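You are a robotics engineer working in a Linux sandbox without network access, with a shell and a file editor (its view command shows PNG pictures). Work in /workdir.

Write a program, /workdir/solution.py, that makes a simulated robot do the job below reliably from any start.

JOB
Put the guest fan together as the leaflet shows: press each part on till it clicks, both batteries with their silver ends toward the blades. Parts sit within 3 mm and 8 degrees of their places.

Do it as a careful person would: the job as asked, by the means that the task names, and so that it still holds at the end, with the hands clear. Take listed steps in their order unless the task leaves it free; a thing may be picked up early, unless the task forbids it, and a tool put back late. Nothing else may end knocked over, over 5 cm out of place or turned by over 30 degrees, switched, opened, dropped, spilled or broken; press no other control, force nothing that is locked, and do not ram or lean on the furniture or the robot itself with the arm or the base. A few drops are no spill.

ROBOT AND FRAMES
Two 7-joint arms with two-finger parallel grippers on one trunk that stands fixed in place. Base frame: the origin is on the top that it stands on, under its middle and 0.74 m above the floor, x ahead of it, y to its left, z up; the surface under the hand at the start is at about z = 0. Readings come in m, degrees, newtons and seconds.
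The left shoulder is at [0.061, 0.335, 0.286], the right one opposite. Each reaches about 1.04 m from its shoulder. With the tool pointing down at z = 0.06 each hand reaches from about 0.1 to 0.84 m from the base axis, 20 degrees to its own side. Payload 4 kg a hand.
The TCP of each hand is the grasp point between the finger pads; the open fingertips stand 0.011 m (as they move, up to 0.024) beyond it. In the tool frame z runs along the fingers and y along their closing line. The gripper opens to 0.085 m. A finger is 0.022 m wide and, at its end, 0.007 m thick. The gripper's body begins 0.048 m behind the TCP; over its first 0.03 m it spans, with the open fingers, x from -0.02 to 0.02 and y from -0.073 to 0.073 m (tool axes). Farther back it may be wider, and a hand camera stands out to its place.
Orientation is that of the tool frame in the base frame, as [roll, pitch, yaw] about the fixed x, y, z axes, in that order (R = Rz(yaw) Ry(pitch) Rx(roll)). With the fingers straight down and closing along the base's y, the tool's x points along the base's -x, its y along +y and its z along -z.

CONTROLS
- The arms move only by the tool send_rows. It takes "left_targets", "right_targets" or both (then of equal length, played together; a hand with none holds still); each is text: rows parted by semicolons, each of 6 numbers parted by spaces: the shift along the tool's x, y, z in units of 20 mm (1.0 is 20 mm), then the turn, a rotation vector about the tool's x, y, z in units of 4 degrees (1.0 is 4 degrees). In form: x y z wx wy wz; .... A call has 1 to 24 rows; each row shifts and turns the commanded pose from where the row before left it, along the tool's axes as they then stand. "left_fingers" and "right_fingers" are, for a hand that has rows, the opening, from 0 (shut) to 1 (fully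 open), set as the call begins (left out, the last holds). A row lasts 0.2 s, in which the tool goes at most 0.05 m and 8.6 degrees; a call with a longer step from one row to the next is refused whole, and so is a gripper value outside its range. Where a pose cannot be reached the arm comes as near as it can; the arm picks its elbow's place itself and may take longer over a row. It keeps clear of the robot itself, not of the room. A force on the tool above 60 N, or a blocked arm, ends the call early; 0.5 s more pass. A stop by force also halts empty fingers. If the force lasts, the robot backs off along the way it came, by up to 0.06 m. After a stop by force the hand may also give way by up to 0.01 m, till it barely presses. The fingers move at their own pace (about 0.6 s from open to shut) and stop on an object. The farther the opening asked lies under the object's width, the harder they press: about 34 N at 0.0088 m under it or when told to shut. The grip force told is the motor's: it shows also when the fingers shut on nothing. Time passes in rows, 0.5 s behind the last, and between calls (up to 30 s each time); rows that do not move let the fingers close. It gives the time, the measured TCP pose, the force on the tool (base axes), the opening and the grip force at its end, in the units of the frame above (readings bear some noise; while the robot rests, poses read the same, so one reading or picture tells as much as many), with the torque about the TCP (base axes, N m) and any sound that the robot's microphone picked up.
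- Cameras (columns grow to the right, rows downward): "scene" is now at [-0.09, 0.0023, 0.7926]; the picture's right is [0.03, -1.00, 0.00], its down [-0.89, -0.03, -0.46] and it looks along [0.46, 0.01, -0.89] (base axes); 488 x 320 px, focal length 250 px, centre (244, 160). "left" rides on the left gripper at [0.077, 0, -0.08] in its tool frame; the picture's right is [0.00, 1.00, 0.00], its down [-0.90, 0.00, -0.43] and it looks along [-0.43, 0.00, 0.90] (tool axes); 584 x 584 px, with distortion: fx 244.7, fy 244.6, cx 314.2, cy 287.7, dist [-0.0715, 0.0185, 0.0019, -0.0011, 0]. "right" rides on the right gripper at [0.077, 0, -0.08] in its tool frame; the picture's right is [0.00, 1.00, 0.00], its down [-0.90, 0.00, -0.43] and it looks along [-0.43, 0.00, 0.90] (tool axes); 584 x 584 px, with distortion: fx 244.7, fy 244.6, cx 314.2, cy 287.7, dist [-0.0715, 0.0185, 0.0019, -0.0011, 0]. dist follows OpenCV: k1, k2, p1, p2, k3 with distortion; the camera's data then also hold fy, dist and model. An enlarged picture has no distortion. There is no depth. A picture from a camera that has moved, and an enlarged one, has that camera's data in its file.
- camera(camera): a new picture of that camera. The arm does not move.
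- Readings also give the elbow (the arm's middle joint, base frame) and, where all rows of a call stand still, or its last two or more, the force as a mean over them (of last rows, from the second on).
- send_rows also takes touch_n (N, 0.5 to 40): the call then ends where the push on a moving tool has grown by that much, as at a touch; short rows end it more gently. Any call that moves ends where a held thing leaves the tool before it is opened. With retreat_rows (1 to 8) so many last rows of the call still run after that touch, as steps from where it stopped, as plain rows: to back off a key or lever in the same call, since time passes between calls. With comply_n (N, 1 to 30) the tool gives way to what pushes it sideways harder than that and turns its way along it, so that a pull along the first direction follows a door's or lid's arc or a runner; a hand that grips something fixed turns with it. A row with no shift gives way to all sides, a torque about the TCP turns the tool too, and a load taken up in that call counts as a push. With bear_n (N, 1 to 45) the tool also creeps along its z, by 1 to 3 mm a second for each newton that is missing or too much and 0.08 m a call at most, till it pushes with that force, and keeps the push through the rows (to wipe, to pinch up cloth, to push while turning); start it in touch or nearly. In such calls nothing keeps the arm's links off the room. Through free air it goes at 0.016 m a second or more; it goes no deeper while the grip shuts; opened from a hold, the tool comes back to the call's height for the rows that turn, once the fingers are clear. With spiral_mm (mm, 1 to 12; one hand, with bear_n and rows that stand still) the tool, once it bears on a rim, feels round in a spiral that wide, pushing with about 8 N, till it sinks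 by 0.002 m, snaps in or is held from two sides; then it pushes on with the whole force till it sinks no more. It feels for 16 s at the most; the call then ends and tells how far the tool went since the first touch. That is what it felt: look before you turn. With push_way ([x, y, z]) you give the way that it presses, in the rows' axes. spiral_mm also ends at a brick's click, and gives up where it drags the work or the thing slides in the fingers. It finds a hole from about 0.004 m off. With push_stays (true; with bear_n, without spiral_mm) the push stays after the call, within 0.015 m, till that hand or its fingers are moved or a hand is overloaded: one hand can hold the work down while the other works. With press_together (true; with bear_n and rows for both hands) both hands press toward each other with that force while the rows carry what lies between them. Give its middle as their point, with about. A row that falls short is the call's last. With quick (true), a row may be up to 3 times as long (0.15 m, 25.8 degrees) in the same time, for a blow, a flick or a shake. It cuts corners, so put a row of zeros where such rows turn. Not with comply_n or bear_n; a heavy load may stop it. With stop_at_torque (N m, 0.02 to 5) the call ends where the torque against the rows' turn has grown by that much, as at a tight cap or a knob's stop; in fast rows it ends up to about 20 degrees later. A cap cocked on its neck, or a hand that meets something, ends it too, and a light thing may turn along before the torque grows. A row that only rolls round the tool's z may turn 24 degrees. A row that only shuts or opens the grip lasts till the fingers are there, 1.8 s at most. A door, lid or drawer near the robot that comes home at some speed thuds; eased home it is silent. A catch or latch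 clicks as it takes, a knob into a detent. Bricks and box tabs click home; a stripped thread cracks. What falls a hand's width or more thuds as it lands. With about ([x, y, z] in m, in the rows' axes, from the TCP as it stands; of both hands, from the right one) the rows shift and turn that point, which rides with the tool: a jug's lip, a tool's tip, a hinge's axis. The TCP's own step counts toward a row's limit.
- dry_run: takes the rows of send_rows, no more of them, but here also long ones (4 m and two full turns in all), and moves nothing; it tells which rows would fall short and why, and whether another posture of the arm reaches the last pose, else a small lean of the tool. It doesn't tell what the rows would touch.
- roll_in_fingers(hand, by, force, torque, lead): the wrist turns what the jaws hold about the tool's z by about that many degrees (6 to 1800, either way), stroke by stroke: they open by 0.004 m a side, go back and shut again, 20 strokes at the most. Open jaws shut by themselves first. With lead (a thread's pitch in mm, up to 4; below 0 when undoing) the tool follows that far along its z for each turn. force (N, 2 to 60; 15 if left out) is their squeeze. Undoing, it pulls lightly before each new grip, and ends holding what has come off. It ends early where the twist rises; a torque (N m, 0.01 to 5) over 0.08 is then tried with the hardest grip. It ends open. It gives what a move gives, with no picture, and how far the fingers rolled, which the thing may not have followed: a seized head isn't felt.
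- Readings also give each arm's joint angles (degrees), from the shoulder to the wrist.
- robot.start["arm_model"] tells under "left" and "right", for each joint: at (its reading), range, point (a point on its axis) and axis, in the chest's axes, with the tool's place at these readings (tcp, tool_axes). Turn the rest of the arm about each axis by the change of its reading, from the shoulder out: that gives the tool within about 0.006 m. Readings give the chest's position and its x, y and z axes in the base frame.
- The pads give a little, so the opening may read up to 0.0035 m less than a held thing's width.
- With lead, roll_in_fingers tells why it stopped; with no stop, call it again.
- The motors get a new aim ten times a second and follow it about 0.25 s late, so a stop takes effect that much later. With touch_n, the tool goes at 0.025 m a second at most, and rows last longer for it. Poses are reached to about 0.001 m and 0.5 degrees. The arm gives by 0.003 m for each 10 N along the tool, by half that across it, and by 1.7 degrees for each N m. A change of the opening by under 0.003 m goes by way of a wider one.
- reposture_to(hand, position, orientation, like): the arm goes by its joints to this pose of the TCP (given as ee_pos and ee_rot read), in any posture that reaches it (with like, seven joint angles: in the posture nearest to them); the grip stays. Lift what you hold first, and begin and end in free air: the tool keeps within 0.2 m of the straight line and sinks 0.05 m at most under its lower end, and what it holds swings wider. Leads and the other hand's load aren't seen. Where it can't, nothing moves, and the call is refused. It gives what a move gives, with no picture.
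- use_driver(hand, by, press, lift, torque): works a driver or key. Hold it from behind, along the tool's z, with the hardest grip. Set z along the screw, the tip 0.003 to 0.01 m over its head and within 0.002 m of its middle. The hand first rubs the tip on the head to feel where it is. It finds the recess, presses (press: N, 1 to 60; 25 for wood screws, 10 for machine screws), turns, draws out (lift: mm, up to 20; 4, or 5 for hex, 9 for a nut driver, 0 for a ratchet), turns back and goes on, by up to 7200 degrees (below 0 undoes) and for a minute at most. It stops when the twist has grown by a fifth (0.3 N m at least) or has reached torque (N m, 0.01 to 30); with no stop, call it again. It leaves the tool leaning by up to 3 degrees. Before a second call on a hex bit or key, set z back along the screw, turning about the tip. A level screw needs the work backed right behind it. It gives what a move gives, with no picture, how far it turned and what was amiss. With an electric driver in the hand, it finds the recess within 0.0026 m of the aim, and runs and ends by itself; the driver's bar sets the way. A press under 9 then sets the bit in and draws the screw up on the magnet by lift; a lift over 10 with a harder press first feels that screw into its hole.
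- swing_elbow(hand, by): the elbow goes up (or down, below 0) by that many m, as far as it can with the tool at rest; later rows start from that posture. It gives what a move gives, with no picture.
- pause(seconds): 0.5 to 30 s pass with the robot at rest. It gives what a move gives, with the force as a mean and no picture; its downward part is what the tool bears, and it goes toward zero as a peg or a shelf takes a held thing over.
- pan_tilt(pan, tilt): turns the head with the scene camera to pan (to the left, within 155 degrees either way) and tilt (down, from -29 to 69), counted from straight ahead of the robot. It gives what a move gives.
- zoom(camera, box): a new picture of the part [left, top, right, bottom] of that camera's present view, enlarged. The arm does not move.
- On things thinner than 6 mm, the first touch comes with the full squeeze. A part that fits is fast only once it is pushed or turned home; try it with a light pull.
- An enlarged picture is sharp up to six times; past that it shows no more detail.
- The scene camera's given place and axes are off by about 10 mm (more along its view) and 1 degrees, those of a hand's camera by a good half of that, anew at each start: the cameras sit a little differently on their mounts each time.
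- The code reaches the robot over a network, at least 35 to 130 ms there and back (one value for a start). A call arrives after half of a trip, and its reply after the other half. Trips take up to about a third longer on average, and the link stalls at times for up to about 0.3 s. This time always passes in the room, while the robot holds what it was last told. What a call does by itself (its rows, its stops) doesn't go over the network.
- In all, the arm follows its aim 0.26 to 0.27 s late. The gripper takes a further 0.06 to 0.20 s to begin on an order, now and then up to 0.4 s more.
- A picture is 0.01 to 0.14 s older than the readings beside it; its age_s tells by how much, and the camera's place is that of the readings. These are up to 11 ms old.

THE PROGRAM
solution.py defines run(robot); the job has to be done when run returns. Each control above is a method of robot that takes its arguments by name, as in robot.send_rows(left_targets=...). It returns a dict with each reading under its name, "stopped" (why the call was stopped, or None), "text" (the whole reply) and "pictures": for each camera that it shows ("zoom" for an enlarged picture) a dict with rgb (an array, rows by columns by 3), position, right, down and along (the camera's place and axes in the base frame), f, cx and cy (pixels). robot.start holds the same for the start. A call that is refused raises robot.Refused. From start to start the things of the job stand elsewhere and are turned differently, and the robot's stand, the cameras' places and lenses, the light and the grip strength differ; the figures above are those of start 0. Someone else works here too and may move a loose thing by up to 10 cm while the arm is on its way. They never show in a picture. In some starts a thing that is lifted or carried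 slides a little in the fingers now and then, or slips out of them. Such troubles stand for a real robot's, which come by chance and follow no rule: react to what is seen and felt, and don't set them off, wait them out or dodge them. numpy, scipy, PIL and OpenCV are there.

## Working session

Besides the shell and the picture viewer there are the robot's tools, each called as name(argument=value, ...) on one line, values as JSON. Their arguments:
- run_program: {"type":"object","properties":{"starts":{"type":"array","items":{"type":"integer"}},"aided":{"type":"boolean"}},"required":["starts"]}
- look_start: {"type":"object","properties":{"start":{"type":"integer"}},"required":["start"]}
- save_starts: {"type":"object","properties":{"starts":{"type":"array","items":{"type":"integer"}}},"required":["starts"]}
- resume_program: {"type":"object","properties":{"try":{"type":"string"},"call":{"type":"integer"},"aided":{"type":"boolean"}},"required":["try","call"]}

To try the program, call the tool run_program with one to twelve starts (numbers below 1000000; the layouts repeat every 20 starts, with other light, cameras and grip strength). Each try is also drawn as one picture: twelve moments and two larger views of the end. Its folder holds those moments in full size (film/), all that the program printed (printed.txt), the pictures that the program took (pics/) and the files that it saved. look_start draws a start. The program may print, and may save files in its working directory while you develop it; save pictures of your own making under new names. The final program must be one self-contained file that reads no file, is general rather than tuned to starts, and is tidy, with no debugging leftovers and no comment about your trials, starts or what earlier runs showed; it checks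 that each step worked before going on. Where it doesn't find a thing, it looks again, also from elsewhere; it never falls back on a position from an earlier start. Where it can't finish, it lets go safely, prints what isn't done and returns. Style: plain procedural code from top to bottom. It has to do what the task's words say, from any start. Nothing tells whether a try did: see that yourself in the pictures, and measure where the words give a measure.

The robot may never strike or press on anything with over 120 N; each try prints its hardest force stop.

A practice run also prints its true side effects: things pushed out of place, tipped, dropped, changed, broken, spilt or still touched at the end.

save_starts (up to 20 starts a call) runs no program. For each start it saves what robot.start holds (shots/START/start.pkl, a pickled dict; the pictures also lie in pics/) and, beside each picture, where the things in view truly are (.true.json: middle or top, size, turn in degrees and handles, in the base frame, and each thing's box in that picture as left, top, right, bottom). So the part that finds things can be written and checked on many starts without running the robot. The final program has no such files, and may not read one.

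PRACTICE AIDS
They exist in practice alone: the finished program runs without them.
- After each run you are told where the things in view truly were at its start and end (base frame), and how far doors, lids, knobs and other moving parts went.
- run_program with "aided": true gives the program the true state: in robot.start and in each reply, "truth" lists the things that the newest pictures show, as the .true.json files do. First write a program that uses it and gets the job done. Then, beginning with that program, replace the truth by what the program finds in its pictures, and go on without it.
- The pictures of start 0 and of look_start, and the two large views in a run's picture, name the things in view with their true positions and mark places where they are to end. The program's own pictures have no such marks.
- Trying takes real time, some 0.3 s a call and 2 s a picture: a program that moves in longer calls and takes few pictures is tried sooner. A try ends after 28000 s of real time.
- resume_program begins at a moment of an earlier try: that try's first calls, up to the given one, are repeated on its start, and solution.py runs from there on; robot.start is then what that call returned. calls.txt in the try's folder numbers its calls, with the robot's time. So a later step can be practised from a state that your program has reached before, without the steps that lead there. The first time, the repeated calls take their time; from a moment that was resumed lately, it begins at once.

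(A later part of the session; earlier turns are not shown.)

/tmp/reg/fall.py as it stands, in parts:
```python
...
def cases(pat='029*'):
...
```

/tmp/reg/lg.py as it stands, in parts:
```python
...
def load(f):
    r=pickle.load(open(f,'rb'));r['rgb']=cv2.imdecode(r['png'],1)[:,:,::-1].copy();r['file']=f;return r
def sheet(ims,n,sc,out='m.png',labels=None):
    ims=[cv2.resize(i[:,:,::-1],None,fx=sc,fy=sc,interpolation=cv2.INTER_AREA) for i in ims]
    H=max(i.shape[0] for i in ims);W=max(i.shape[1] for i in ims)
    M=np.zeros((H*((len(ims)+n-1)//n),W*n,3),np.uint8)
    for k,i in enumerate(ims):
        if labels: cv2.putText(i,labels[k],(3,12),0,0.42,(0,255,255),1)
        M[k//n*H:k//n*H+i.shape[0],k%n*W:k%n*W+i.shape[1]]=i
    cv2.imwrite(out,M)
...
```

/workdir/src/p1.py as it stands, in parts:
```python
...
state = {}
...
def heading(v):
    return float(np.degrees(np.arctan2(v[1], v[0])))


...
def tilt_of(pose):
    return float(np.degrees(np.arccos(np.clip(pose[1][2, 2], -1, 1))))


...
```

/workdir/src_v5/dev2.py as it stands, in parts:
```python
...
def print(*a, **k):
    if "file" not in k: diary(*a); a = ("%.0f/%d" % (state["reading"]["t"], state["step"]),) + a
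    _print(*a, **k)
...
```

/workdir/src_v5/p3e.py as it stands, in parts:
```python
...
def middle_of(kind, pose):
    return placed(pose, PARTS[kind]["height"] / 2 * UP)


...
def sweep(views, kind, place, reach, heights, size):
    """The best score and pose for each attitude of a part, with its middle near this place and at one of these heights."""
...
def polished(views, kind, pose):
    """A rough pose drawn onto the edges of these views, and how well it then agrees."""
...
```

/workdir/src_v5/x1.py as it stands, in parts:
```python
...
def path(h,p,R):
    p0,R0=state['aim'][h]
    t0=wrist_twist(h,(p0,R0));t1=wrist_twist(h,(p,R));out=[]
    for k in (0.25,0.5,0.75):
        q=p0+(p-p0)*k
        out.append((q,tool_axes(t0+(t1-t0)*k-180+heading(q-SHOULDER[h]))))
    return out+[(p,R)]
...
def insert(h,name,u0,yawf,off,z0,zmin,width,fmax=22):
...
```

```bash
cd /workdir; cat src/p3e.py src/p3b.py
```

```text
# ---------------------------------------------------------------- finding a part that has fallen

def tilts(angles, spacing):
    """Rotations that tip z over by these angles, towards all sides."""
    counts = [max(1, round(360 * np.sin(np.radians(angle)) / spacing)) for angle in angles]
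    return [turn("z", side) @ turn("y", angle) for angle, count in zip(angles, counts) for side in np.arange(count) * 360 / count]


def attitudes(kind):
    """The ways in which a fallen part may be turned."""
    if kind == "guard":
        return tilts((0, 9, 18, 27, 36), 9)
    if kind == "rotor":
        return [R @ turn("z", spin) for R in tilts((0, 14, 28), 14) for spin in range(0, 72, 9)]
    if kind == "battery":
        return [R @ turn("y", 90) for R in tilts((0, 50, 65, 78, 90, 102, 115, 130, 180), 12)]
    if kind == "cover":
        return [turn("z", yaw) @ turn("y", pitch) @ turn("x", roll)
                for yaw in range(0, 180, 5) for pitch in (-14, 0, 14) for roll in (0, 25, -25, 90, -90, 180)]
    return tilts((0, 22, 45, 68, 90, 112, 135) + (158, 180) * (kind != "motor"), 22)


def middle_of(kind, pose):
    return placed(pose, PARTS[kind]["height"] / 2 * UP)


def lowest_of(kind, pose):
    return float(placed(pose, SHAPES[kind]["points"])[:, 2].min())


def vacant(kind, points):
    """Which of these points lie neither inside the fan (its open head aside) nor inside a part of another kind."""
    things = [(thing["pose"], SHAPES[thing["kind"]]["planes"]) for thing in state["things"] if thing["kind"] not in ("tray", kind)]
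    empty = np.ones(points.shape[:-1], bool)
    for pose, solids in things + [(state["body"], fan_shape(state["step"])["planes"][1:])]:
        local = placed(inverse(pose), points)
        for planes in solids:
            empty &= (local @ planes[:, :3].T + planes[:, 3] > -0.001).any(-1)
    return empty


def sweep(views, kind, place, reach, heights, size):
    """The best score and pose for each attitude of a part, with its middle near this place and at one of these heights."""
    model, span = SHAPES[kind], reach + 0.03 + np.linalg.norm(SHAPES[kind]["points"], axis=1).max()
    x, y = np.meshgrid(*[np.arange(-reach, reach + 1e-6, size)] * 2)
    grids = [np.stack([place[0] + x, place[1] + y, np.full_like(x, height)], -1) for height in heights]
    radius, free, tops = int(1.4 * reach / size), np.array([vacant(kind, grid) for grid in grids]), []
    for view in views:
        beyond = ray_to_plane(view, project(view, np.r_[place[:2], np.mean(heights)]), 0.0)
        top = from_above([view], (beyond[0] - span, beyond[0] + span), (beyond[1] - span, beyond[1] + span))
        colour = colour_masks(top).get(COLOURS.get(kind), np.ones(top["rgb"].shape[:2]))
        gates = [0.3 + 0.7 * cv2.remap(share(colour, 4), project(top, grid).astype(np.float32), None, cv2.INTER_LINEAR) for grid in grids]
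        top = resampled(top, np.zeros(3), size)
        maps = [cv2.blur(strength, (2, 2)) for strength in edge_maps(top, np.pad(top["tensor"], ((radius, radius), (radius, radius), (0, 0))))]
        shifts = [(project(top, grid) - project(top, np.r_[place[:2], grid[0, 0, 2]]) + radius).astype(np.float32) for grid in grids]
        tops.append((dict(top, in_front=[]), maps, gates, shifts))
    fits = []
    for R in attitudes(kind):
        foot = -PARTS[kind]["height"] / 2 * R[:, 2]
        levels = [level for level, height in enumerate(heights) if -0.005 < height + lowest_of(kind, (foot, R)) < 0.058]
        totals = np.zeros((len(heights),) + x.shape, np.float32)
        for top, maps, gates, shifts in tops:
            points, _, normals = contour(top, model, (np.r_[place[:2], np.mean(heights)] + foot, R))
            points, normals = points[::len(points) // 60 + 1], normals[::len(points) // 60 + 1]
            for level in levels:
                pixels = np.clip(project(top, placed((np.r_[place[:2], heights[level]] + foot, R), points)), 0, min(top["rgb"].shape[:2]) - 1)
                totals[level] += gates[level] * cv2.remap(shift_scores(maps, pixels, normals, radius), shifts[level], None, cv2.INTER_LINEAR)
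        totals *= free
        level, row, column = np.unravel_index(totals.argmax(), totals.shape)
        fits.append((float(totals.max()) / len(views), (grids[level][row, column] + foot, R)))
    return sorted(fits, key=lambda fit: -fit[0])


def socket_agrees(view, kind, pose):
    """Whether a cap shows a dark socket at its foot and none at its top, as far as this view can tell."""
    facing = pose[1][:, 2] @ unit(view["position"] - pose[0])
    if not kind.endswith("cap") or abs(facing) < 0.45:
        return True
    face = PARTS[kind]["height"] * (facing > 0)
    light = view["rgb"].sum(2)
    inner, outer = (np.percentile(sampled(view, light, placed(pose, circle(radius, face))), 25) for radius in (0.0025, 0.0046 + 0.0012 * (facing < 0)))
    return (inner < 0.8 * outer) == (facing < 0)


def turned_about_middle(kind, pose, R):
    return middle_of(kind, pose) - PARTS[kind]["height"] / 2 * R[:, 2], R


def lies_flat(kind, pose):
    """Whether a part is turned so that it would stay so on a level floor."""
    tilt = tilt_of(pose)
    if kind == "cover":
        return abs(pose[1][2]).max() > 0.985
    if kind == "battery":
        return not 0.15 < abs(pose[1][2, 0]) < 0.985
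    if kind in ("guard", "rotor"):
        return not 10 < tilt < 140
    return tilt < 10 or abs(tilt - 90) < 10 or tilt > 170


def can_rest(kind, pose):
    """Whether a part can stay at this pose: flat on the table or on a tray, or else leaning on another thing."""
    lowest = lowest_of(kind, pose)
    if lowest < -0.004 or lies_flat(kind, pose) and lowest < floor_at(pose[0]) + 0.006:
        return lowest >= -0.004
    others = near(obstacles(but_kind=kind), pose[0], 0.1)
    return np.linalg.norm(placed(pose, SHAPES[kind]["points"][::3])[:, None] - others, axis=2).min(initial=1.0) < 0.01


def polished(views, kind, pose):
    """A rough pose drawn onto the edges of these views, and how well it then agrees."""
    freedom = [0.002] * 3 + [8 * (kind != "battery"), 8, 4 * (kind in ("battery", "cover", "rotor"))]
    for size in (0.0005, 0.00025):
        pose, agreement = refine(views, SHAPES[kind], pose, freedom, (middle_of(kind, pose), pose[1]), size)
    score = np.mean([a * (1 if socket_agrees(view, kind, pose) else 0.75) for a, view in zip(agreement, views)])
    return score * (1 if can_rest(kind, pose) else 0.6), pose


def squared_up(pose):
    """The axes of this pose, tipped so that the steepest of them stands upright."""
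    steepest = pose[1][:, abs(pose[1][2]).argmax()]
    return Rotation.align_vectors([UP], [steepest * np.sign(steepest[2])])[0].as_matrix() @ pose[1]


def fallen_pose(views, kind, place, reach):
    """How well a part that lies anyhow near this place agrees with these views, and its pose."""
    middles = []
    for _, pose in sweep(views, kind, place, reach, np.arange(0.006, 0.07, 0.007), 0.002):
        if len(middles) < 3 and all(np.linalg.norm(middle_of(kind, pose) - other) > 0.012 for other in middles):
            middles.append(middle_of(kind, pose))
    fits = []
    for middle in middles:
        rough = [pose for _, pose in sweep(views, kind, middle, 0.01, middle[2] + np.arange(-0.006, 0.007, 0.003), 0.001)]
        rough = rough[:5] + [pose for pose in rough[5:] if lies_flat(kind, pose)][:4]
        standing = (np.r_[middle[:2], floor_at(middle)], turn("z", heading(rough[0][1][:, 0])))
        fits += [polished(views, kind, pose) for pose in rough + [search(views[0], SHAPES[kind], standing, 0.008)[1]]]
        if max(fit[0] for fit in fits) > 0.7:
            break
    pose = max(fits, key=lambda fit: fit[0])[1]
    fits += [polished(views, kind, turned_about_middle(kind, pose, axes @ turn("y", flip))) for axes in (pose[1], squared_up(pose)) for flip in (0, 180)]
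    score, pose = max(fits, key=lambda fit: fit[0])
    R = pose[1]
    if kind == "battery":
        R = turn("z", heading(R[:, 0])) @ turn("y", -np.degrees(np.arcsin(R[2, 0])))
    elif kind not in ("rotor", "cover"):
        R = turn("z", heading(R[:, 2])) @ turn("y", tilt_of(pose))
    return score * vacant(kind, middle_of(kind, pose)), turned_about_middle(kind, pose, R)


# ---------------------------------------------------------------- calibrating the hands' cameras

def red_crosses(picture, expected):
    """The pixels of the two red crosses in the battery bay, or None."""
    rgb = cv2.GaussianBlur(picture["rgb"].astype(np.float32), (0, 0), 0.8) + 2
    redness = np.log(rgb[..., 0] / rgb[..., 1])
    count, labels, stats, middles = cv2.connectedComponentsWithStats((redness - np.median(redness) > 0.5).astype(np.uint8))
    scale = picture["f"] / ((expected.mean(0) - picture["position"]) @ picture["along"])
    spots = []
    for i in range(1, count):
        red, green, blue = np.median(rgb[labels == i], axis=0)
        if 0.5 < stats[i, cv2.CC_STAT_AREA] / scale ** 2 / 28e-6 < 1.7 and blue > 0.6 * green:
            spots.append(middles[i])
    span = np.diff(project(picture, expected), axis=0)[0]
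    pairs = [(np.linalg.norm(b - a - span), np.array([a, b])) for a in spots for b in spots]
    miss, pair = min(pairs, key=lambda pair: pair[0], default=(np.inf, None))
    return pair if miss < 0.25 * np.linalg.norm(span) else None


def pose_facing(hand, point, distance, spin, lean, across=0.0, up=0.0):
    """The cost and the easiest pose near this turn and lean that has a point before the hand's camera."""
    position, axes = camera_in_tool(hand)
    choices = []
    for give in (0, 20, -20, 40, -40):
        for bow in (0, -10, 10):
            R = tool_axes(heading(point - SHOULDER[hand]) + 180 + spin + give, lean + bow)
            pose = (point - R @ (position + [up, across, 0] + distance * axes[:, 2]), R)
            choices.append((strain(hand, pose) + abs(give) / 20 + abs(bow) / 10, pose))
    return min(choices, key=lambda choice: choice[0])


def calibrate(hand):
    """Find how the hand's camera really sits, from views of the red crosses from several sides."""
    crosses, views = placed(state["body"], CROSSES), []
    for view in [(0.24, 0, 10), (0.19, 0, 10, 0.06, 0.04), (0.19, 0, 10, -0.06, 0.04), (0.19, 70, 20, 0, 0.02),
                 (0.24, 70, 5, 0.03), (0.23, 0, 22, 0, 0.06), (0.24, -70, 5, -0.03), (0.19, -70, 20, 0, 0.02)]:
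        cost, pose = pose_facing(hand, crosses.mean(0), *view)
        if cost > 8:
            continue
        travel(hand, raised(pose, max(0.0, 0.095 - pose[0][2])), opening=FULL_OPENING, rest=1)
        picture = close_up(hand, crosses, 0.02 if views else 0.045)
        pixels = red_crosses(picture, crosses)
        log("cal", picture, hand=hand, pixels=pixels)
        if pixels is not None:
            if not views:
                crosses = np.array([ray_to_plane(picture, pixel, CROSSES[0, 2]) for pixel in pixels])
            views.append((picture, pixels))
    if len(views) < 5:
        state["mistaken"].append(("body", state["body"][0]))
        raise Trouble("the %s hand does not see the marks on the fan" % hand)

    def misses(x):
        body = (np.array([x[6], x[7], 0.0]), turn("z", np.degrees(x[8])))
        seen = [(project(corrected(picture, x), placed(body, CROSSES)) - pixels) / picture["f"] * 0.2 for picture, pixels in views]
        return np.r_[np.ravel(seen) / 0.0001, x[:3] / 0.007, x[3:6] / 0.012]

    yaw = heading(crosses[1] - crosses[0])
    head = crosses[0] - turn("z", yaw) @ CROSSES[0]
    solved = least_squares(misses, np.r_[np.zeros(6), head[:2], np.radians(yaw)], x_scale=1e-3, loss="soft_l1")
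    if len(views) < 8 or np.sort(abs(solved.fun))[-3] > 3: note("cal", hand, len(views), (solved.x[:6] * 1e3).round(1), "res", np.sort(abs(solved.fun[:-6]))[[len(views) * 2, -3, -1]].round(1))
    if np.sort(abs(solved.fun))[-3] > 5:
        raise Trouble("the views of the %s hand do not agree" % hand)
    state["mounts"][hand] = solved.x[:6]
    state["body"] = (np.array([solved.x[6], solved.x[7], 0.0]), turn("z", np.degrees(solved.x[8])))
```

```bash
cd /workdir; cat src/p3a.py; cat /tmp/edit4.py; cat src/x13.py
```

```text
# ---------------------------------------------------------------- finding things on the table

def from_above(pictures, xs, ys):
    """Pictures from one place, joined into one that looks straight down on this part of the table, a pixel to a millimetre."""
    eye = pictures[0]["position"]
    x, y = np.meshgrid(np.arange(xs[1], xs[0], -0.001), np.arange(ys[1], ys[0], -0.001), indexing="ij")
    points = np.stack([x, y, np.zeros_like(x)], -1)
    rgb, depth = np.zeros(points.shape, np.uint8), np.zeros(x.shape, np.float32)
    for picture in pictures:
        pixels = project(picture, points).astype(np.float32)
        inside = np.minimum(pixels, np.array(picture["rgb"].shape[1::-1], np.float32) - 1 - pixels).min(2)
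        rgb[inside > depth] = cv2.remap(picture["rgb"], pixels, None, cv2.INTER_LINEAR)[inside > depth]
        depth = np.maximum(depth, inside)
    for frame, solids in pictures[0].get("in_front", []):
        coarse = points[::4, ::4]
        hidden = behind(placed(inverse(frame), eye), placed(inverse(frame), coarse.reshape(-1, 3)), solids).reshape(coarse.shape[:2])
        rgb[cv2.resize(hidden.astype(np.uint8), x.shape[::-1]) > 0] = 0
    view = dict(rgb=rgb, f=1000 * eye[2], cx=1000 * (ys[1] - eye[1]), cy=1000 * (xs[1] - eye[0]), in_front=pictures[0].get("in_front", []))
    return with_pose(view, eye, np.array([[0, -1.0, 0], [-1.0, 0, 0], [0, 0, -1.0]]))


def disc(radius):
    return cv2.getStructuringElement(cv2.MORPH_ELLIPSE, (2 * radius + 1, 2 * radius + 1))


def paint_out(picture, mask, points, margin=2):
    """Clear the part of a mask that these points span in the picture."""
    hull = cv2.convexHull(np.round(project(picture, points)).astype(np.int32))
    cv2.fillConvexPoly(mask, hull, 0)
    cv2.polylines(mask, [hull], True, 0, 2 * margin + 1)


def colour_masks(picture):
    """Where the picture has the colours of the fan's parts and of the trays, judged against the table's."""
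    shade = np.log(cv2.GaussianBlur(picture["rgb"].astype(np.float32), (0, 0), 0.8) + 3)
    tones = np.stack([shade[..., 0] - shade[..., 1], shade[..., 2] - shade[..., 1], shade[..., 1]], -1)
    valid = cv2.erode((picture["rgb"].max(2) > 0).astype(np.uint8), disc(3))
    sample = tones[valid > 0][::23]
    red, blue, light = np.moveaxis(tones - np.median(sample[sample[:, 2] > np.percentile(sample[:, 2], 45)], axis=0), -1, 0)
    lit = light > -1.6
    masks = dict(teal=lit & (red < -0.35), orange=lit & (red > 0.5) & (blue < -0.3), blue=(light > -2) & (blue > 0.55) & (red < -0.1),
                 beige=(blue < np.interp(light, [0.0, 0.2], [-0.1, -0.045])) & (abs(red - 0.02) < 0.075) & (light > -0.3),
                 dark=(blue > 0.06) & (light < -0.25))
    masks = {name: mask.astype(np.uint8) for name, mask in masks.items()}
    return dict(masks, blue=cv2.morphologyEx(masks["blue"], cv2.MORPH_CLOSE, disc(3)), free=valid, light=light)


def peaks(picture, values, least, spacing, count, height):
    """The places, at this height, of the highest values."""
    values, places = values.astype(np.float32), []
    for _ in range(count):
        _, top, _, pixel = cv2.minMaxLoc(values)
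        if top < least:
            break
        places.append(ray_to_plane(picture, pixel, height) * [1, 1, 0])
        cv2.circle(values, pixel, spacing, -1e3, -1)
    return places


def share(mask, radius):
    """For each pixel, how much of a disc round it the mask fills."""
    return cv2.filter2D(mask.astype(np.float32), -1, disc(radius) / disc(radius).sum(), borderType=cv2.BORDER_CONSTANT)


def sampled(picture, values, points):
    column, row = np.round(project(picture, points)).astype(int).T
    return values[np.clip(row, 0, values.shape[0] - 1), np.clip(column, 0, values.shape[1] - 1)]


def best_heading(picture, mask, place, points, turns):
    """The turn at which these points, set at that place, lie most on the mask."""
    scores = [sampled(picture, mask, placed((place, turn("z", angle)), points)).mean() for angle in turns]
    return turns[int(np.argmax(np.convolve(np.tile(scores, 3), np.hanning(7), "same")[len(turns):2 * len(turns)]))]


def fitted(picture, model, place, yaw, reach, turns=(0,)):
    """How well a shape agrees with a picture from above near this place, and its pose there."""
    pose = search(picture, model, (place + floor_at(place) * UP, turn("z", yaw)), reach, turns, 0.001)[1]
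    found, agreement = refine([picture], model, pose, [0.005, 0.005, 0.008, 0, 0, 3 * (len(turns) > 1)])
    return agreement[0], (ray_to_plane(picture, project(picture, found[0]), pose[0][2]), found[1])


def trays():
    return [thing["pose"] for thing in state["things"] if thing["kind"] == "tray"]


def floor_at(place):
    return TRAY_FLOOR * any((abs(placed(inverse(tray), place)[:2]) < TRAY_HALF).all() for tray in trays())


def silver_end_first(picture, pose):
    """A battery's pose with its x pointing from the silver end to the blue one."""
    rgb = np.log(picture["rgb"] + 5.0)
    ends = [placed(pose, [[side * x, y, 0.013] for x in (0.015, 0.018, 0.021) for y in (-0.002, 0, 0.002)]) for side in (1, -1)]
    ahead, back = (np.median(sampled(picture, rgb[..., 2] - rgb[..., 0], end)) for end in ends)
    return pose if ahead > back else spun(pose, 180)


def find_leaflet(picture):
    pose = (np.array([0.52, 0.0, 0.0]), np.eye(3))
    for reach, turns, size in ((0.2, range(-12, 13, 3), 0.005), (0.03, range(-4, 5), 0.002)):
        score, pose = search(picture, LEAFLET_SHAPE, pose, reach, turns, size)
    return score, pose


def find_trays(picture, masks):
    found = []
    for place in peaks(picture, cv2.blur((masks["dark"] & masks["free"]).astype(np.float32), (201, 201)), 0.4, 260, 3, 0.0):
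        pose = search(picture, TRAY_SHAPE, (place, np.eye(3)), 0.07, range(-90, 90, 3), 0.005)[1]
        found.append(search(picture, TRAY_SHAPE, pose, 0.01, np.arange(-3, 3.1, 0.5), 0.002))
    return found


def find_fan(picture, masks):
    """The likely poses of the fan's body with what is on it by now, each with its agreement."""
    spine = np.array([[x, y, 0.015] for x in np.arange(0.06, 0.195, 0.005) for y in (-0.011, 0, 0.011)])
    mask = (masks["beige"] | masks["blue"] | masks["teal"]) & masks["free"]
    guesses = [(place, best_heading(picture, mask, place, spine, range(0, 360, 3))) for place in peaks(picture, share(mask, 54), 0.25, 70, 5, 0.02)]
    if state["body"] is not None:
        guesses.append((state["body"][0], heading(state["body"][1][:, 0])))
    return [fitted(picture, fan_shape(state["step"]), place, yaw, 0.03, range(-12, 13, 2)) for place, yaw in guesses]


def find_parts(picture, masks, kind):
    """The likely poses of a loose part of this kind, each with its agreement."""
    model, free = SHAPES[kind], masks["free"]
    if kind == "rotor":
        return [fitted(picture, model, place, 0, 0.015, range(0, 72, 4)) for place in peaks(picture, share(masks["teal"] & free, 44), 0.2, 70, 2, 0.008)]
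    if kind == "switch cap":
        spots = share(masks["orange"] & free, 7) - share(masks["orange"], 16)
        return [fitted(picture, model, place, 0, 0.006) for place in peaks(picture, spots, 0.3, 15, 3, 0.012)]
    if kind == "guard":
        return [fitted(picture, model, place, 0, 0.025) for place in peaks(picture, share(masks["beige"] & free, 56), 0.35, 70, 3, 0.02)]
    if kind == "cover":
        core = cv2.erode(masks["beige"] & free, disc(9))
        line = np.array([[x, 0, 0.02] for x in np.arange(-0.05, 0.051, 0.004)])
        return [fitted(picture, COVER_FROM_AFAR, place, best_heading(picture, core, place, line, range(0, 180, 3)), 0.025, range(-8, 9, 2))
                for place in peaks(picture, cv2.GaussianBlur(core.astype(np.float32), (0, 0), 25), 0.04, 60, 3, 0.02)]
    if kind == "battery":
        found, line = [], np.array([[x, y, 0.012] for x in np.arange(-0.018, 0.019, 0.002) for y in (-0.003, 0, 0.003)])
        for place in peaks(picture, cv2.GaussianBlur((masks["blue"] & free).astype(np.float32), (0, 0), 8), 0.3, 24, 4, 0.012):
            yaw = best_heading(picture, masks["blue"], place, line, range(0, 180, 3))
            found += [fitted(picture, model, place - 0.0075 * towards(way), way, 0.006, range(-9, 10, 3)) for way in (yaw, yaw + 180)]
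        return found
    fine = resampled(picture, np.zeros(3), 0.001)
    rim = np.zeros(free.shape, np.float32)
    for angle in range(0, 180, 15):
        way = towards(angle).astype(np.float32)
        strength = cv2.dilate(edge_strength(fine, fine["tensor"], way), disc(2))
        for side in (1, -1):
            rim += np.roll(strength, np.round(side * 12 * way[:2]).astype(int), (1, 0)) / 24
    return [fitted(picture, model, place, 0, 0.008) for place in peaks(picture, rim * (share(free, 12) > 0.7), 0.4, 18, 8, 0.012)]


def likeness(picture, masks, kind, pose):
    """From 0 to 1: how well the colours at this pose suit a part of this kind."""
    if kind == "battery":
        xs = np.arange(-0.023, 0.024, 0.002)
        blue = np.mean(sampled(picture, masks["blue"], placed(pose, [[x, 0, 0.012] for x in xs])) == (xs > -0.01))
        shine = sampled(picture, masks["light"], placed(pose, circle(0.0045, 0.012) - [0.018, 0, 0])).std()
        return blue * np.interp(shine, [0.1, 0.25], [0.75, 1.0])
    if kind in ("rotor cap", "motor"):
        top = placed(pose, np.r_[circle(0.003, 0), circle(0.006, 0)] + {"rotor cap": 0.011, "motor": 0.018}[kind] * UP)
        light = sampled(picture, masks["light"], top)
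        white = np.median(light) > 0.1 and light.std() < 0.045
        return 1.0 if white == (kind == "rotor cap") else 0.7
    return 1.0


def doubts(kind, pose):
    """How often a closer look has found no such part at this place."""
    return sum(kind == other and np.linalg.norm((pose[0] - place)[:2]) < 0.02 for other, place in state["mistaken"])


def missing(kind):
    """How many parts of this kind are neither fitted nor found."""
    return [step[0] for step in STEPS[state["step"]:]].count(kind) - [thing["kind"] for thing in state["things"]].count(kind)


def bare_table(picture, masks):
    """The mask of what is neither the robot nor the fan nor a part that has been found."""
    bare = masks["free"].copy()
    paint_out(picture, bare, placed(state["body"], lathe((0.052, 0), (0.056, 0.035))))
    paint_out(picture, bare, placed(state["body"], block(0.05, 0.197, -0.015, 0.015, 0, 0.02)))
    for x, y, radius, _ in POSTS:
        paint_out(picture, bare, circle(radius, 0) + [x, y, 0])
    for thing in state["things"]:
        if thing["kind"] != "tray":
            paint_out(picture, bare, placed(thing["pose"], SHAPES[thing["kind"]]["points"]))
    return bare


def new_spots(picture, masks):
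    """The places on the bare table with edges that the scene camera did not see there at first."""
    fine = resampled(picture, np.zeros(3), 0.001)
    edges = np.sqrt(np.linalg.norm(fine["tensor"], axis=2)) / fine["faint"]
    at_first = state.setdefault("first_edges", cv2.dilate(edges, disc(2)))
    fresh = np.clip(edges - 1.5 * at_first - 0.5, 0, 1) * cv2.erode(bare_table(picture, masks), disc(3))
    return peaks(picture, cv2.GaussianBlur(fresh, (0, 0), 6), 0.5, 45, 3, 0.01)


def find_loose(picture, masks, kinds):
    """Add those missing parts of these kinds that the picture shows to the things on the table."""
    bare = bare_table(picture, masks)
    for kind, least in (("guard", 0.45), ("cover", 0.52), ("rotor", 0.5), ("battery", 0.5), ("switch cap", 0.45), ("rotor cap", 0.55), ("motor", 0.6)):
        if kind not in kinds or not missing(kind):
            continue
        fits = find_parts(picture, masks if kind in ("rotor", "battery", "switch cap") else dict(masks, free=bare), kind)
        fits = [(score * likeness(picture, masks, kind, pose) - 0.12 * doubts(kind, pose), pose) for score, pose in fits]
        log_found(kind, fits)
        fits.sort(key=lambda fit: -fit[0])
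        state["hints"][kind] = [ray_to_plane(picture, project(picture, middle_of(kind, pose)), 0.02) for _, pose in fits[:4]]
        for score, pose in fits:
            taken = [thing["pose"] for thing in state["things"] if thing["kind"] == kind]
            taken += [seat_of(step) for step in range(state["step"]) if STEPS[step][0] == kind]
            another = all((abs(placed(inverse(other), pose[0])[:2]) > [0.035, 0.009]).any() for other in taken)
            if score > least and another and missing(kind):
                state["things"].append(dict(kind=kind, pose=pose))
                paint_out(picture, bare, placed(pose, SHAPES[kind]["points"]))


def find_all(picture):
    """Find the leaflet, the trays, the fan and the loose parts in a picture of the whole table."""
    masks = colour_masks(picture)
    score, leaflet = find_leaflet(picture)
    state["leaflet"], state["things"] = leaflet if score > 0.6 else None, []
    if score > 0.6:
        paint_out(picture, masks["free"], placed(leaflet, LEAFLET_CORNERS), 8)
    state["things"] = [dict(kind="tray", pose=pose) for score, pose in find_trays(picture, masks) if score > 0.63]
    fits = [(score - 0.08 * doubts("body", pose), pose) for score, pose in find_fan(picture, masks)]
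    log_found("body", fits)
    score, body = max(fits, key=lambda fit: fit[0], default=(0, None))
    if score < 0.33:
        raise Trouble("the fan's body is nowhere to be seen")
    state["body"] = body
    find_loose(picture, masks, PARTS)
    state["hints"]["new"] = new_spots(picture, masks)
def sub(path, old, new):
    s=open(path).read()
    assert s.count(old)>=1, (path, old[:60])
    open(path,'w').write(s.replace(old,new,1))
def between(path, a, b, new):
    s=open(path).read()
    i=s.index(a); j=s.index(b,i) if b else len(s)
    open(path,'w').write(s[:i]+new+s[j:])

_follow13 = follow
RNG = None
def follow(hand, poses, step=0.04, opening=None, rest=0, again=True, **options):
    global RNG
    held = state["held"]
    if RNG is None:
        RNG = np.random.default_rng(int(state["robot"].start["pictures"]["scene"]["rgb"].sum()))
        state["drop_steps"] = list(RNG.choice(8, 4, replace=False))
    if held and held["hand"] == hand and not options and opening is None and state["step"] in state["drop_steps"] and held["step"] == state["step"] \
            and chain(poses[-1], held["in_hand"])[0][2] > 0.03 and not clicked() and held_pose(hand)[0][2] > 0.03:
        rows, ends = rows_through(state["aim"][hand], poses, step)
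        length = np.linalg.norm(poses[-1][0] - state["aim"][hand][0])
        if RNG.random() < 0.15 + 1.2 * length:
            k = RNG.integers(len(ends))
            state["drop_steps"].remove(state["step"])
            _follow13(hand, ends[:k + 1], step)
            _follow13(hand, ends[k:k + 3], step, opening=held["grip"]["width"] + 0.008, rest=3)
            set_fingers(hand, 0.0)
            print("INJECTED drop of", held["kind"], (placed(inverse(state["body"]), chain(ends[k], held["in_hand"])[0]) * 1e3).round())
            raise Trouble("injected")
    return _follow13(hand, poses, step, opening, rest, again, **options)
```

```bash
cd /workdir; cp -r src src_v6; grep -rh "heard" runs/05[0-3]_*/diary.txt | sed 's/^[0-9]* [0-9]* //' | sort | uniq -c | sort -rn | head; cat tfall.py; cat /tmp/flt.py; awk 'length>150{print FILENAME":"FNR": "length}' src/p*.py
```

```text
     11 heard: pop 1
      3 heard: snap F 3.0
      2 heard: snap F 9.6
      2 heard: snap F 4.0
      2 heard: snap F 3.5
      2 heard: pop, snap 1
      2 heard: pop F 13.9
      1 heard: snap, pop F 7.9
      1 heard: snap, pop 1
      1 heard: snap F 9.5
from fall import *
from multiprocessing import Pool
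C=[c for p in (sys.argv[2] if len(sys.argv)>2 else '029*').split(',') for c in cases(p)]
def one(i):
    c=C[i];k=os.environ.get('AS',c['kind']);t=c['truth'];cv2.setNumThreads(1);r=c['views'][0]
    things=r['things']
    if c['run'].startswith('029'): things=[x for x in things]
    state.update(things=things,body=r['body'],step=r['step'],held=None)
    t0=time.time();a,p=fallen_pose(c['views'],k,c['views'][0]['point'],0.05)
    P=placed(p,SHAPES[k]['points']);mid=middle_of(k,p)
    tl=tilt_of(p) if k!='battery' else abs(np.degrees(np.arcsin(p[1][2,0])))
    if not t or np.linalg.norm((r['point']-t['centre'])[:2])>0.075: return i,p,'%d %s a%.2f NONE t%.0f;'%(i,k[:7],a,tl)
    return i,p,'%d %s a%.2f d%.1f z%.1f t%.0f/%d;'%(i,k[:7],a,np.linalg.norm((mid-t['centre'])[:2])*1e3,(mid[2]-t['centre'][2])*1e3,tl,t['tilt'])
if __name__=='__main__':
    I=[i for i,c in enumerate(C) if (sys.argv[1]=='all' or c['kind'] in sys.argv[1].split(',') or str(i) in sys.argv[1].split(','))]
    with Pool(2,maxtasksperchild=3) as pool: R=pool.map(one,I,1)
    ims=[]
    for i,p,s in sorted(R,key=lambda r:C[r[0]]['kind']):
        print(s,end=' ');r=dict(C[i]['views'][-1]);r['rgb']=overlay(r,SHAPES[C[i]['kind']],p,gain=1)
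        ims.append(crop(r,middle_of(C[i]['kind'],p),np.abs(SHAPES[C[i]['kind']]['points']).max()*1.2+0.005,150))
    sheet(ims,8,1,labels=[str(r[0]) for r in sorted(R,key=lambda r:C[r[0]]['kind'])])
import sys,re
n=0
for l in sys.stdin.read().split(';'):
    m=re.search(r'a([\d.]+) (NONE|d([\d.]+))',l)
    if not m: continue
    n+=1
    a=float(m[1]); d=float(m[3]) if m[3] else 999
    t=re.search(r't(\d+)/(\d+)',l)
    if (a>0.42 and d>4) or (d<45 and a<0.55) or (t and d<=4 and abs(int(t[1])-int(t[2]))>12): print(l.strip(),end='; ')
print('of',n)
src/p3.py:122: 152
src/p3a.py:130: 153
src/p3a.py:207: 151
src/p3b.py:62: 192
src/p3e.py:83: 151
src/p3e.py:142: 153
src/p4.py:108: 157
src/p4.py:168: 155
```

```bash
cd /workdir; cat fall.py; ls runs | cut -c1-3 | uniq | tr '\n' ' '; for r in 029 03 04 05; do echo -n "$r: "; ls runs/${r}*/log*_fall.pkl 2>/dev/null | wc -l; done; grep -h "fallen" runs/045_start208/diary.txt | cut -c1-150
```

```text
from tv import *
NAMES2={"fan motor": "motor", "five-blade rotor": "rotor", "rotor cap": "rotor cap", "fan guard": "guard", "blue battery": "battery","battery cover": "cover", "switch cap": "switch cap", "fan body": "body"}
def cases(pat='029*'):
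    out=[]
    for d in sorted(glob.glob('runs/'+pat)):
        R=[load(f) for f in sorted(glob.glob(d+'/log*_fall.pkl'))]
        G={}
        for r in R: G.setdefault(tuple(r['point']),[]).append(r)
        for g in G.values():
            k=g[0]['kind'];T=[t for r in g for t in r['truth'] if NAMES2.get(t['name'])==k]
            t=min(T,key=lambda t:np.linalg.norm(np.array(t['centre'])-g[0]['point'])) if T else None
            out.append(dict(kind=k,views=g,truth=t,run=d[5:]))
    return out
def crop(r,c,half=0.04,n=150):
    p=project(r,np.array(c));h=int(half*pixels_per_metre(r,np.array(c)))
    im=cv2.getRectSubPix(r['rgb'],(2*h,2*h),tuple(map(float,p)))
    return np.clip(cv2.resize(im,(n,n),interpolation=cv2.INTER_AREA)*1.4,0,255).astype(np.uint8)
if __name__=='__main__':
    C=cases();ims=[];lab=[]
    for i,c in enumerate(C):
        if c['kind'] in sys.argv[1].split(',') and c['truth']:
            for r in (c['views']*3)[:3]:
                ims.append(crop(r,c['truth']['centre'],float(sys.argv[2]),140));lab.append('%d t%d'%(i,c['truth']['tilt']))
    sheet(ims,9,1,labels=lab)
002 003 004 005 006 007 008 009 010 011 012 013 014 015 016 017 018 019 020 021 022 023 024 025 026 027 028 029 030 031 032 033 034 035 036 037 038 039 040 041 042 043 044 045 046 047 048 049 050 051 052 053 054 029: 111
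03: 320
04: 1493
05: 21
126 0 fit fallen motor [0.68] [480.4  69.6  -0.8] yaw5.8 tilt0.8 
179 0 fit fallen motor [0.28] [416.3  24.9  25.9] yaw159.6 tilt84.3 
196 0 fit fallen motor [0.43] [331.4   9.6  30.8] yaw-57.2 tilt140.4 
212 0 fit fallen motor [0.47] [337.2  46.1  18.8] yaw-78.4 tilt136.0 
229 0 fit fallen motor [0.37] [363.8 -82.4  17. ] yaw8.9 tilt112.6 
245 0 fit fallen motor [0.48] [339.   48.5  18.5] yaw-53.3 tilt132.7 
269 0 fit fallen motor [0.32] [ 341.6 -268.5   25.2] yaw-89.7 tilt93.8 
289 0 fit fallen motor [0.34] [ 464.5 -392.    29.2] yaw-145.6 tilt137.3 
328 0 fit fallen motor [0.27] [416.4  24.9  25.5] yaw160.3 tilt81.1 
344 0 fit fallen motor [0.41] [358.3   3.4  49.2] yaw-51.4 tilt119.9 
360 0 fit fallen motor [0.47] [336.7  46.1  18.8] yaw-80.7 tilt137.5 
377 0 fit fallen motor [0.45] [ 360.7 -141.2   16.3] yaw-83.1 tilt97.2 
392 0 fit fallen motor [0.46] [338.7  47.   18. ] yaw-60.7 tilt125.8 
416 0 fit fallen motor [0.33] [ 327.5 -274.8   14.9] yaw-90.0 tilt110.2 
438 0 fit fallen motor [0.33] [ 463.4 -387.    29.5] yaw-179.4 tilt139.3 
457 0 fit fallen motor [0.12] [ 171.9 -629.     9.6] yaw-85.1 tilt85.6 
561 0 fit fallen motor [0.24] [417.   23.6  31.8] yaw-28.9 tilt109.3 
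578 0 fit fallen motor [0.36] [354.9 -13.7  16. ] yaw7.8 tilt107.4 
594 0 fit fallen motor [0.41] [303.1  48.4  31.5] yaw2.5 tilt143.5 
611 0 fit fallen motor [0.37] [349.9 -62.6  14.8] yaw-81.8 tilt94.3 
626 0 fit fallen motor [0.49] [338.9  48.5  18.3] yaw-53.5 tilt132.9 
651 0 fit fallen motor [0.29] [ 340.  -237.3   11.8] yaw-90.2 tilt73.0 
670 0 fit fallen motor [0.35] [ 464.4 -391.6   29.2] yaw-148.7 tilt139.0 
776 0 fit fallen motor [0.24] [405.4  23.8  29.8] yaw-115.6 tilt172.1 
795 0 fit fallen motor [0.41] [338.7   5.7  18.1] yaw137.4 tilt89.2 
811 0 fit fallen motor [0.49] [337.   46.3  18.8] yaw-78.5 tilt136.5 
828 0 fit fallen motor [0.35] [349.7 -62.9  14.8] yaw-82.9 tilt94.1 
844 0 fit fallen motor [0.47] [339.   47.2  18.2] yaw-59.4 tilt126.0 
868 0 fit fallen motor [0.32] [ 340.8 -236.9   12.9] yaw-90.1 tilt71.9 
890 0 fit fallen motor [0.02] [ 103.2 -538.1   49. ] yaw-92.2 tilt90.2 
1000 0 fit fallen motor [0.22] [406.3  29.9  -1.4] yaw-61.0 tilt8.9 
1016 0 fit fallen motor [0.42] [354.7   9.4  55.1] yaw6.8 tilt141.9 
1033 0 fit fallen motor [0.49] [337.   46.1  18.6] yaw-78.2 tilt136.2 
1050 0 fit fallen motor [0.36] [350.  -63.5  14.4] yaw-82.2 tilt92.5 
1066 0 fit fallen motor [0.48] [341.4  52.7  21.1] yaw28.9 tilt139.7 
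1090 0 fit fallen motor [0.32] [ 336.8 -273.5   11.7] yaw88.3 tilt70.9 
1110 0 fit fallen motor [0.] [ 464.7 -392.1   29.6] yaw-147.3 tilt137.5 
1217 0 fit fallen motor [0.28] [418.   24.4  28.9] yaw-27.6 tilt104.1 
1234 0 fit fallen motor [0.35] [354.4 -13.1  16.5] yaw7.7 tilt109.2 
1250 0 fit fallen motor [0.47] [337.2  45.7  18.5] yaw-78.1 tilt135.2 
1267 0 fit fallen motor [0.38] [349.9 -62.8  14.3] yaw-82.4 tilt92.9 
1282 0 fit fallen motor [0.49] [338.7  48.4  18.2] yaw-54.2 tilt132.0 
1306 0 fit fallen motor [0.31] [ 339.3 -239.2    7.3] yaw-90.6 tilt68.7 
1413 0 fit fallen motor [0.29] [416.6  23.8  27.1] yaw-28.6 tilt103.5 
1430 0 fit fallen motor [0.38] [354.9 -14.1  16.1] yaw8.0 tilt107.4 
1446 0 fit fallen motor [0.49] [337.2  45.9  18.7] yaw-78.0 tilt135.7 
1463 0 fit fallen motor [0.36] [349.8 -62.9  14.1] yaw-83.2 tilt93.4 
1479 0 fit fallen motor [0.48] [338.9  48.2  18.2] yaw-55.2 tilt130.7 
1503 0 fit fallen motor [0.31] [ 340.3 -237.2   11.6] yaw-90.1 tilt72.0 
1523 0 fit fallen motor [0.36] [ 464.3 -391.8   28.6] yaw-146.0 tilt136.7 
1542 0 fit fallen motor [0.03] [  37.6 -601.6   17.2] yaw45.0 tilt91.4 
1649 0 fit fallen motor [0.25] [420.1  27.3  20.7] yaw160.6 tilt86.6 
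1666 0 fit fallen motor [0.35] [342.7 -23.2  20. ] yaw-88.0 tilt110.6 
1682 0 fit fallen motor [0.48] [336.8  46.2  18.6] yaw-79.2 tilt136.6 
1698 0 fit fallen motor [0.36] [364.9 -72.2  15.1] yaw-2.4 tilt98.9 
1714 0 fit fallen motor [0.48] [341.5  52.7  21.1] yaw29.0 tilt138.1 
1739 0 fit fallen motor [0.3] [ 341.2 -268.6   22.4] yaw-89.8 tilt95.5 
1759 0 fit fallen motor [0.35] [ 464.3 -391.9   29. ] yaw-147.6 tilt137.9 
1862 0 fit fallen motor [0.29] [402.4  42.9  20.6] yaw106.3 tilt91.1 
1879 0 fit fallen motor [0.42] [361.4  13.9  47.5] yaw23.7 tilt101.9 
1895 0 fit fallen motor [0.44] [342.3  48.3  24.2] yaw-9.1 tilt134.3 
1912 0 fit fallen motor [0.35] [ 359.8 -113.4   17.3] yaw96.6 tilt84.4 
1927 0 fit fallen motor [0.48] [341.2  52.9  21.2] yaw29.7 tilt140.1 
1951 0 fit fallen motor [0.33] [ 340.4 -247.1   23.3] yaw88.7 tilt106.1 
1970 0 fit fallen motor [0.35] [ 467.2 -393.9   12.9] yaw-164.8 tilt91.0 
2073 0 fit fallen motor [0.27] [393.8  20.2  27.1] yaw-162.8 tilt94.2 
2090 0 fit fallen motor [0.43] [357.4   2.1  42.1] yaw122.0 tilt89.7 
2106 0 fit fallen motor [0.48] [337.   46.1  18.9] yaw-78.4 tilt136.1 
2123 0 fit fallen motor [0.35] [ 357.9 -119.3   15.1] yaw-83.1 tilt94.6 
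2139 0 fit fallen motor [0.47] [339.   48.4  18.2] yaw-53.8 tilt131.8 
2163 0 fit fallen motor [0.33] [ 337.  -273.5   11.8] yaw88.2 tilt70.8 
2183 0 fit fallen motor [0.33] [ 463.3 -386.9   29.7] yaw179.8 tilt139.4 
2286 0 fit fallen motor [0.28] [402.2  42.5  28.3] yaw108.5 tilt90.7 
2303 0 fit fallen motor [0.44] [331.   13.9  24.5] yaw-63.0 tilt143.2 
2319 0 fit fallen motor [0.49] [337.1  46.   18.7] yaw-78.5 tilt135.9 
2335 0 fit fallen motor [0.36] [349.2 -62.6  16. ] yaw-84.3 tilt97.9 
2351 0 fit fallen motor [0.49] [339.1  48.   18.7] yaw-55.3 tilt130.8 
2375 0 fit fallen motor [0.29] [ 340.4 -238.3   13.4] yaw-90.8 tilt84.1 
2395 0 fit fallen motor [0.35] [ 470.6 -379.5   24.8] yaw-74.9 tilt76.5 
2414 0 fit fallen motor [0.03] [ 107.6 -528.3   30. ] yaw102.4 tilt175.5 
2518 0 fit fallen motor [0.29] [402.1  42.4  28.8] yaw108.8 tilt91.3 
2534 0 fit fallen motor [0.37] [352.4  13.3  52.6] yaw53.3 tilt135.5 
2550 0 fit fallen motor [0.47] [337.4  45.1  17.6] yaw-78.8 tilt131.6 
2567 0 fit fallen motor [0.34] [ 357.8 -119.    14.7] yaw-83.4 tilt96.6 
2582 0 fit fallen motor [0.47] [338.6  48.7  18. ] yaw-52.4 tilt132.7 
2607 0 fit fallen motor [0.] [ 323.9 -272.2   13.3] yaw-115.5 tilt94.2 
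2626 0 fit fallen motor [0.36] [ 464.6 -391.9   28.8] yaw-146.9 tilt138.2 
2729 0 fit fallen motor [0.27] [417.5  24.   27.8] yaw-28.1 tilt102.6 
2746 0 fit fallen motor [0.42] [351.4   3.4  56.2] yaw-88.2 tilt137.0 
2762 0 fit fallen motor [0.48] [337.   45.9  18.5] yaw-78.0 tilt135.3 
2779 0 fit fallen motor [0.35] [ 360.2 -116.1   22.1] yaw-62.0 tilt129.9 
2794 0 fit fallen motor [0.48] [341.6  52.7  21.3] yaw28.5 tilt137.6 
2819 0 fit fallen motor [0.3] [ 336.9 -273.4   11.5] yaw88.1 tilt69.4 
2839 0 fit fallen motor [0.34] [ 463.8 -392.2   27.8] yaw-143.9 tilt133.6 
```

```bash
cd /workdir; cat tv.py | head -40; cat > /tmp/t208.py <<'E'
import sys; sys.path.insert(0,'/workdir')
from fall import *
R=[load(f) for f in sorted(glob.glob('runs/045_start208/log*_fall.pkl'))[3:12]]
for r in R[::3]:
    print(r['point'].round(3),[(t['centre'],t['tilt']) for t in r['truth'] if t['name']=='fan motor'], r['body'][0].round(3), heading(r['body'][1][:,0]))
sheet([cv2.resize(r['rgb'],(330,330)) for r in R],3,1)
E
python /tmp/t208.py
```

```text
import glob,sys,time
from lg import load,sheet
import os
src=''.join(open('src/%s.py'%n).read() for n in ('p1','p2','p3','p3a','p3c','p3e','p3b','p3d','p4') if os.path.exists('src/%s.py'%n))
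exec(compile(src,'src','exec'))
_a=open('src/aid.py').read()
exec(_a[_a.index('NAMES ='):_a.index('def floor_at')])
np.set_printoptions(precision=2,suppress=True,linewidth=200)
RUNS=['017_start42']+['022_start%d'%s for s in (40,45,47,49,51,52)]
def logs(tag,runs=RUNS):
    return [load(f) for r in runs for f in sorted(glob.glob('runs/%s/log*_%s.pkl'%(r,tag)))]
def truth_of(r,kind,near):
    L=[t for t in true_things(r['truth'] or []) if t['kind']==kind]
    return min(L,key=lambda t:np.linalg.norm(t['pose'][0]-near)) if L else None
def overlay(r,model,pose,col=(255,255,0),im=None,gain=1.6):
    if im is None: im=np.clip(r["rgb"].astype(float)*gain,0,255).astype(np.uint8)
    for p in contour(r,model,pose)[1]: cv2.circle(im,tuple(np.round(p*4).astype(int)),4,col,-1,cv2.LINE_AA,2)
    return im
def fingers(r):
    r['in_front']=[(r['tool'],finger_planes(r['opening']))]
    return r
def rectify(r,pose,x0,x1,y0,y1,z,s=8,gain=1.5,grid=10):
    X,Y=np.meshgrid(np.arange(x0,x1,1/s),np.arange(y1,y0,-1/s))
    px=project(r,placed(pose,np.stack([X,Y,X*0+z],-1).reshape(-1,3)/1000)).reshape(X.shape+(2,)).astype(np.float32)
    im=np.clip(cv2.remap(r['rgb'],px[...,0],px[...,1],cv2.INTER_CUBIC).astype(float)*gain,0,255).astype(np.uint8)
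    if grid:
        for x in np.arange(np.ceil(x0/grid)*grid,x1,grid):
            for y in np.arange(np.ceil(y0/grid)*grid,y1,grid): cv2.circle(im,(int((x-x0)*s),int((y1-y)*s)),1,(255,0,255),-1)
            cv2.putText(im,'%d'%x,(int((x-x0)*s)-6,im.shape[0]-3),0,.35,(255,0,255),1)
    return im
[0.46 0.03 0.03] [([0.396, 0.025, 0.012], 91)] [0.33 0.05 0.  ] -81.77467445012614
[ 0.35 -0.04  0.03] [([0.396, 0.025, 0.012], 91)] [0.33 0.05 0.  ] -81.77467445012614
[0.33 0.05 0.03] [([0.396, 0.025, 0.012], 91)] [0.33 0.05 0.  ] -81.77467445012614
```

```bash
cd /workdir; cat > /tmp/t208.py <<'E'
import sys; sys.path.insert(0,'/workdir')
from fall import *
C=cases('045_start208')
seen=[]
for i,c in enumerate(C):
    p=c['views'][0]['point']; d=(p-np.array([0.396,0.025,0.012]))[:2]
    if abs(d).max()<0.07: print(i,(d*1e3).round(),len(c['views']),end='; ')
print()
E
python /tmp/t208.py; grep -E "found motor|Trying" runs/045_start208/diary.txt | head -8 | cut -c1-200
```

```text
1 [67.  0.] 39; 2 [-50. -62.] 3; 3 [-63.  27.] 3; 5 [-4.  6.] 3; 8 [-50. -62.] 3; 9 [-63.  27.] 3; 11 [-4.  6.] 3; 15 [-50. -62.] 3; 16 [-63.  28.] 3; 18 [-4.  6.] 3; 21 [-50. -62.] 3; 22 [-63.  28.] 3; 24 [-4.  6.] 3; 27 [-50. -62.] 3; 28 [-63.  27.] 3; 30 [-4.  6.] 3; 33 [-50. -62.] 3; 34 [-63.  28.] 3; 36 [-4.  6.] 3; 38 [-50. -62.] 3; 39 [-63.  27.] 3; 41 [-4.  6.] 3; 45 [-50. -62.] 3; 46 [-63.  27.] 3; 48 [-4.  6.] 3; 51 [-50. -62.] 3; 52 [-63.  27.] 3; 54 [-4.  6.] 3; 57 [-50. -62.] 3; 58 [-63.  27.] 3; 60 [-4.  6.] 3; 63 [-50. -62.] 3; 64 [-63.  27.] 3; 66 [-4.  6.] 3; 70 [-50. -62.] 3; 71 [-63.  27.] 3; 73 [-4.  6.] 3; 76 [-50. -62.] 3; 77 [-63.  27.] 3; 79 [-4.  6.] 3; 
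20 0 found motor [(0.82, [446, -22]), (0.6, [438, -22]), (0.42, [65, 454]), (0.41, [311, -270])]
93 0 Trying again: the motor is no longer where it was
106 0 found motor [(0.8, [475, 63]), (0.58, [467, 62]), (0.54, [22, 380]), (0.41, [311, -270])]
148 0 Trying again: stopped in row 7 (left hand): the held thing left the tool; the commanded pose is now the measured one
159 0 found motor [(0.46, [390, 25]), (0.38, [311, -274]), (0.36, [476, -410]), (0.33, [131, 578])]
305 0 Trying again: stopped in row 3 (left hand): the force on the tool passed its limit at 60 N (the readings are from after the stop); the commanded pose is now the measured one
308 0 found motor [(0.47, [390, 24]), (0.42, [311, -270]), (0.36, [476, -410]), (0.33, [125, -593])]
476 0 found motor [(0.58, [395, 29]), (0.42, [393, 40]), (0.37, [387, 23]), (0.37, [441, -189])]
```

```bash
cd /workdir; cat > /tmp/t208.py <<'E'
import sys; sys.path.insert(0,'/workdir')
from fall import *
C=cases('045_start208')
c=C[5];r=c['views'][0]
state.update(things=r['things'],body=r['body'],step=r['step'],held=None)
T=np.array([0.396,0.025,0.012])
F=sweep(c['views'],'motor',r['point'],0.05,np.arange(0.006,0.07,0.007),0.002)
for s,p in F[:6]: print('%.3f'%s,((middle_of('motor',p)-T)*1e3).round(),round(tilt_of(p)))
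F=sweep(c['views'],'motor',r['point'],0.05,np.arange(0.006,0.02,0.007),0.002)
for s,p in F[:6]: print('low %.3f'%s,((middle_of('motor',p)-T)*1e3).round(),round(tilt_of(p)))
F=sweep(c['views'],'motor',T,0.01,0.012+np.arange(-0.006,0.007,0.003),0.001)
for s,p in F[:5]:
    a,q=polished(c['views'],'motor',p)
    print('fine %.3f'%s,((middle_of('motor',p)-T)*1e3).round(),round(tilt_of(p)),'->%.2f'%a,((middle_of('motor',q)-T)*1e3).round(),round(tilt_of(q)))
sheet([cv2.resize(np.clip(r['rgb']*1.3,0,255).astype(np.uint8),(330,330)) for r in c['views']],3,1)
E
OMP_NUM_THREADS=1 python /tmp/t208.py
```

```text
0.481 [-54.  24.   1.] 135
0.469 [-54.  26.   8.] 135
0.468 [-52. -40.   1.] 135
0.466 [-54.  24.   1.] 135
0.458 [-54. -34.   1.] 112
0.457 [-52. -40.   1.] 112
low 0.476 [-54.  24.   1.] 135
low 0.468 [-48. -38.   1.] 112
low 0.466 [-54.  26.   1.] 135
low 0.464 [-54. -34.   1.] 135
low 0.456 [-48. -38.   1.] 112
low 0.455 [-54. -40.   1.] 112
fine 0.530 [ 0. -1.  0.] 90 ->0.55 [ 0.  0. -0.] 90
fine 0.493 [0. 4. 6.] 135 ->0.38 [0. 3. 6.] 133
fine 0.488 [-7.  7. -3.] 90 ->0.35 [-8.  7. -4.] 94
fine 0.488 [-1. -5.  6.] 135 ->0.33 [-1. -5.  8.] 133
fine 0.488 [-7.  7.  6.] 135 ->0.31 [-6.  7.  4.] 132
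```

View /workdir/m.png

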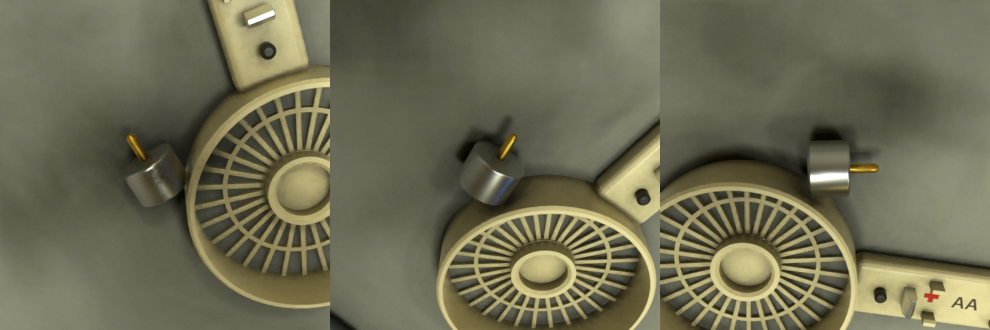

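```bash
cd /workdir; OMP_NUM_THREADS=1 timeout 560 python tfall.py motor,'rotor cap','switch cap' '029*,03*' > /tmp/base_fall.txt; python /tmp/flt.py < /tmp/base_fall.txt
```

```text
109 motor a0.49 d1.6 z0.1 t5/0; 111 motor a0.52 d2.0 z-0.8 t3/0; 112 motor a0.54 d0.8 z-3.4 t1/0; 1 rotor c a0.48 d23.1 z5.8 t151/136; 93 rotor c a0.48 NONE t84; 96 rotor c a0.46 NONE t84; 99 rotor c a0.45 NONE t84; 101 rotor c a0.47 NONE t84; 103 rotor c a0.48 NONE t84; of 47
```

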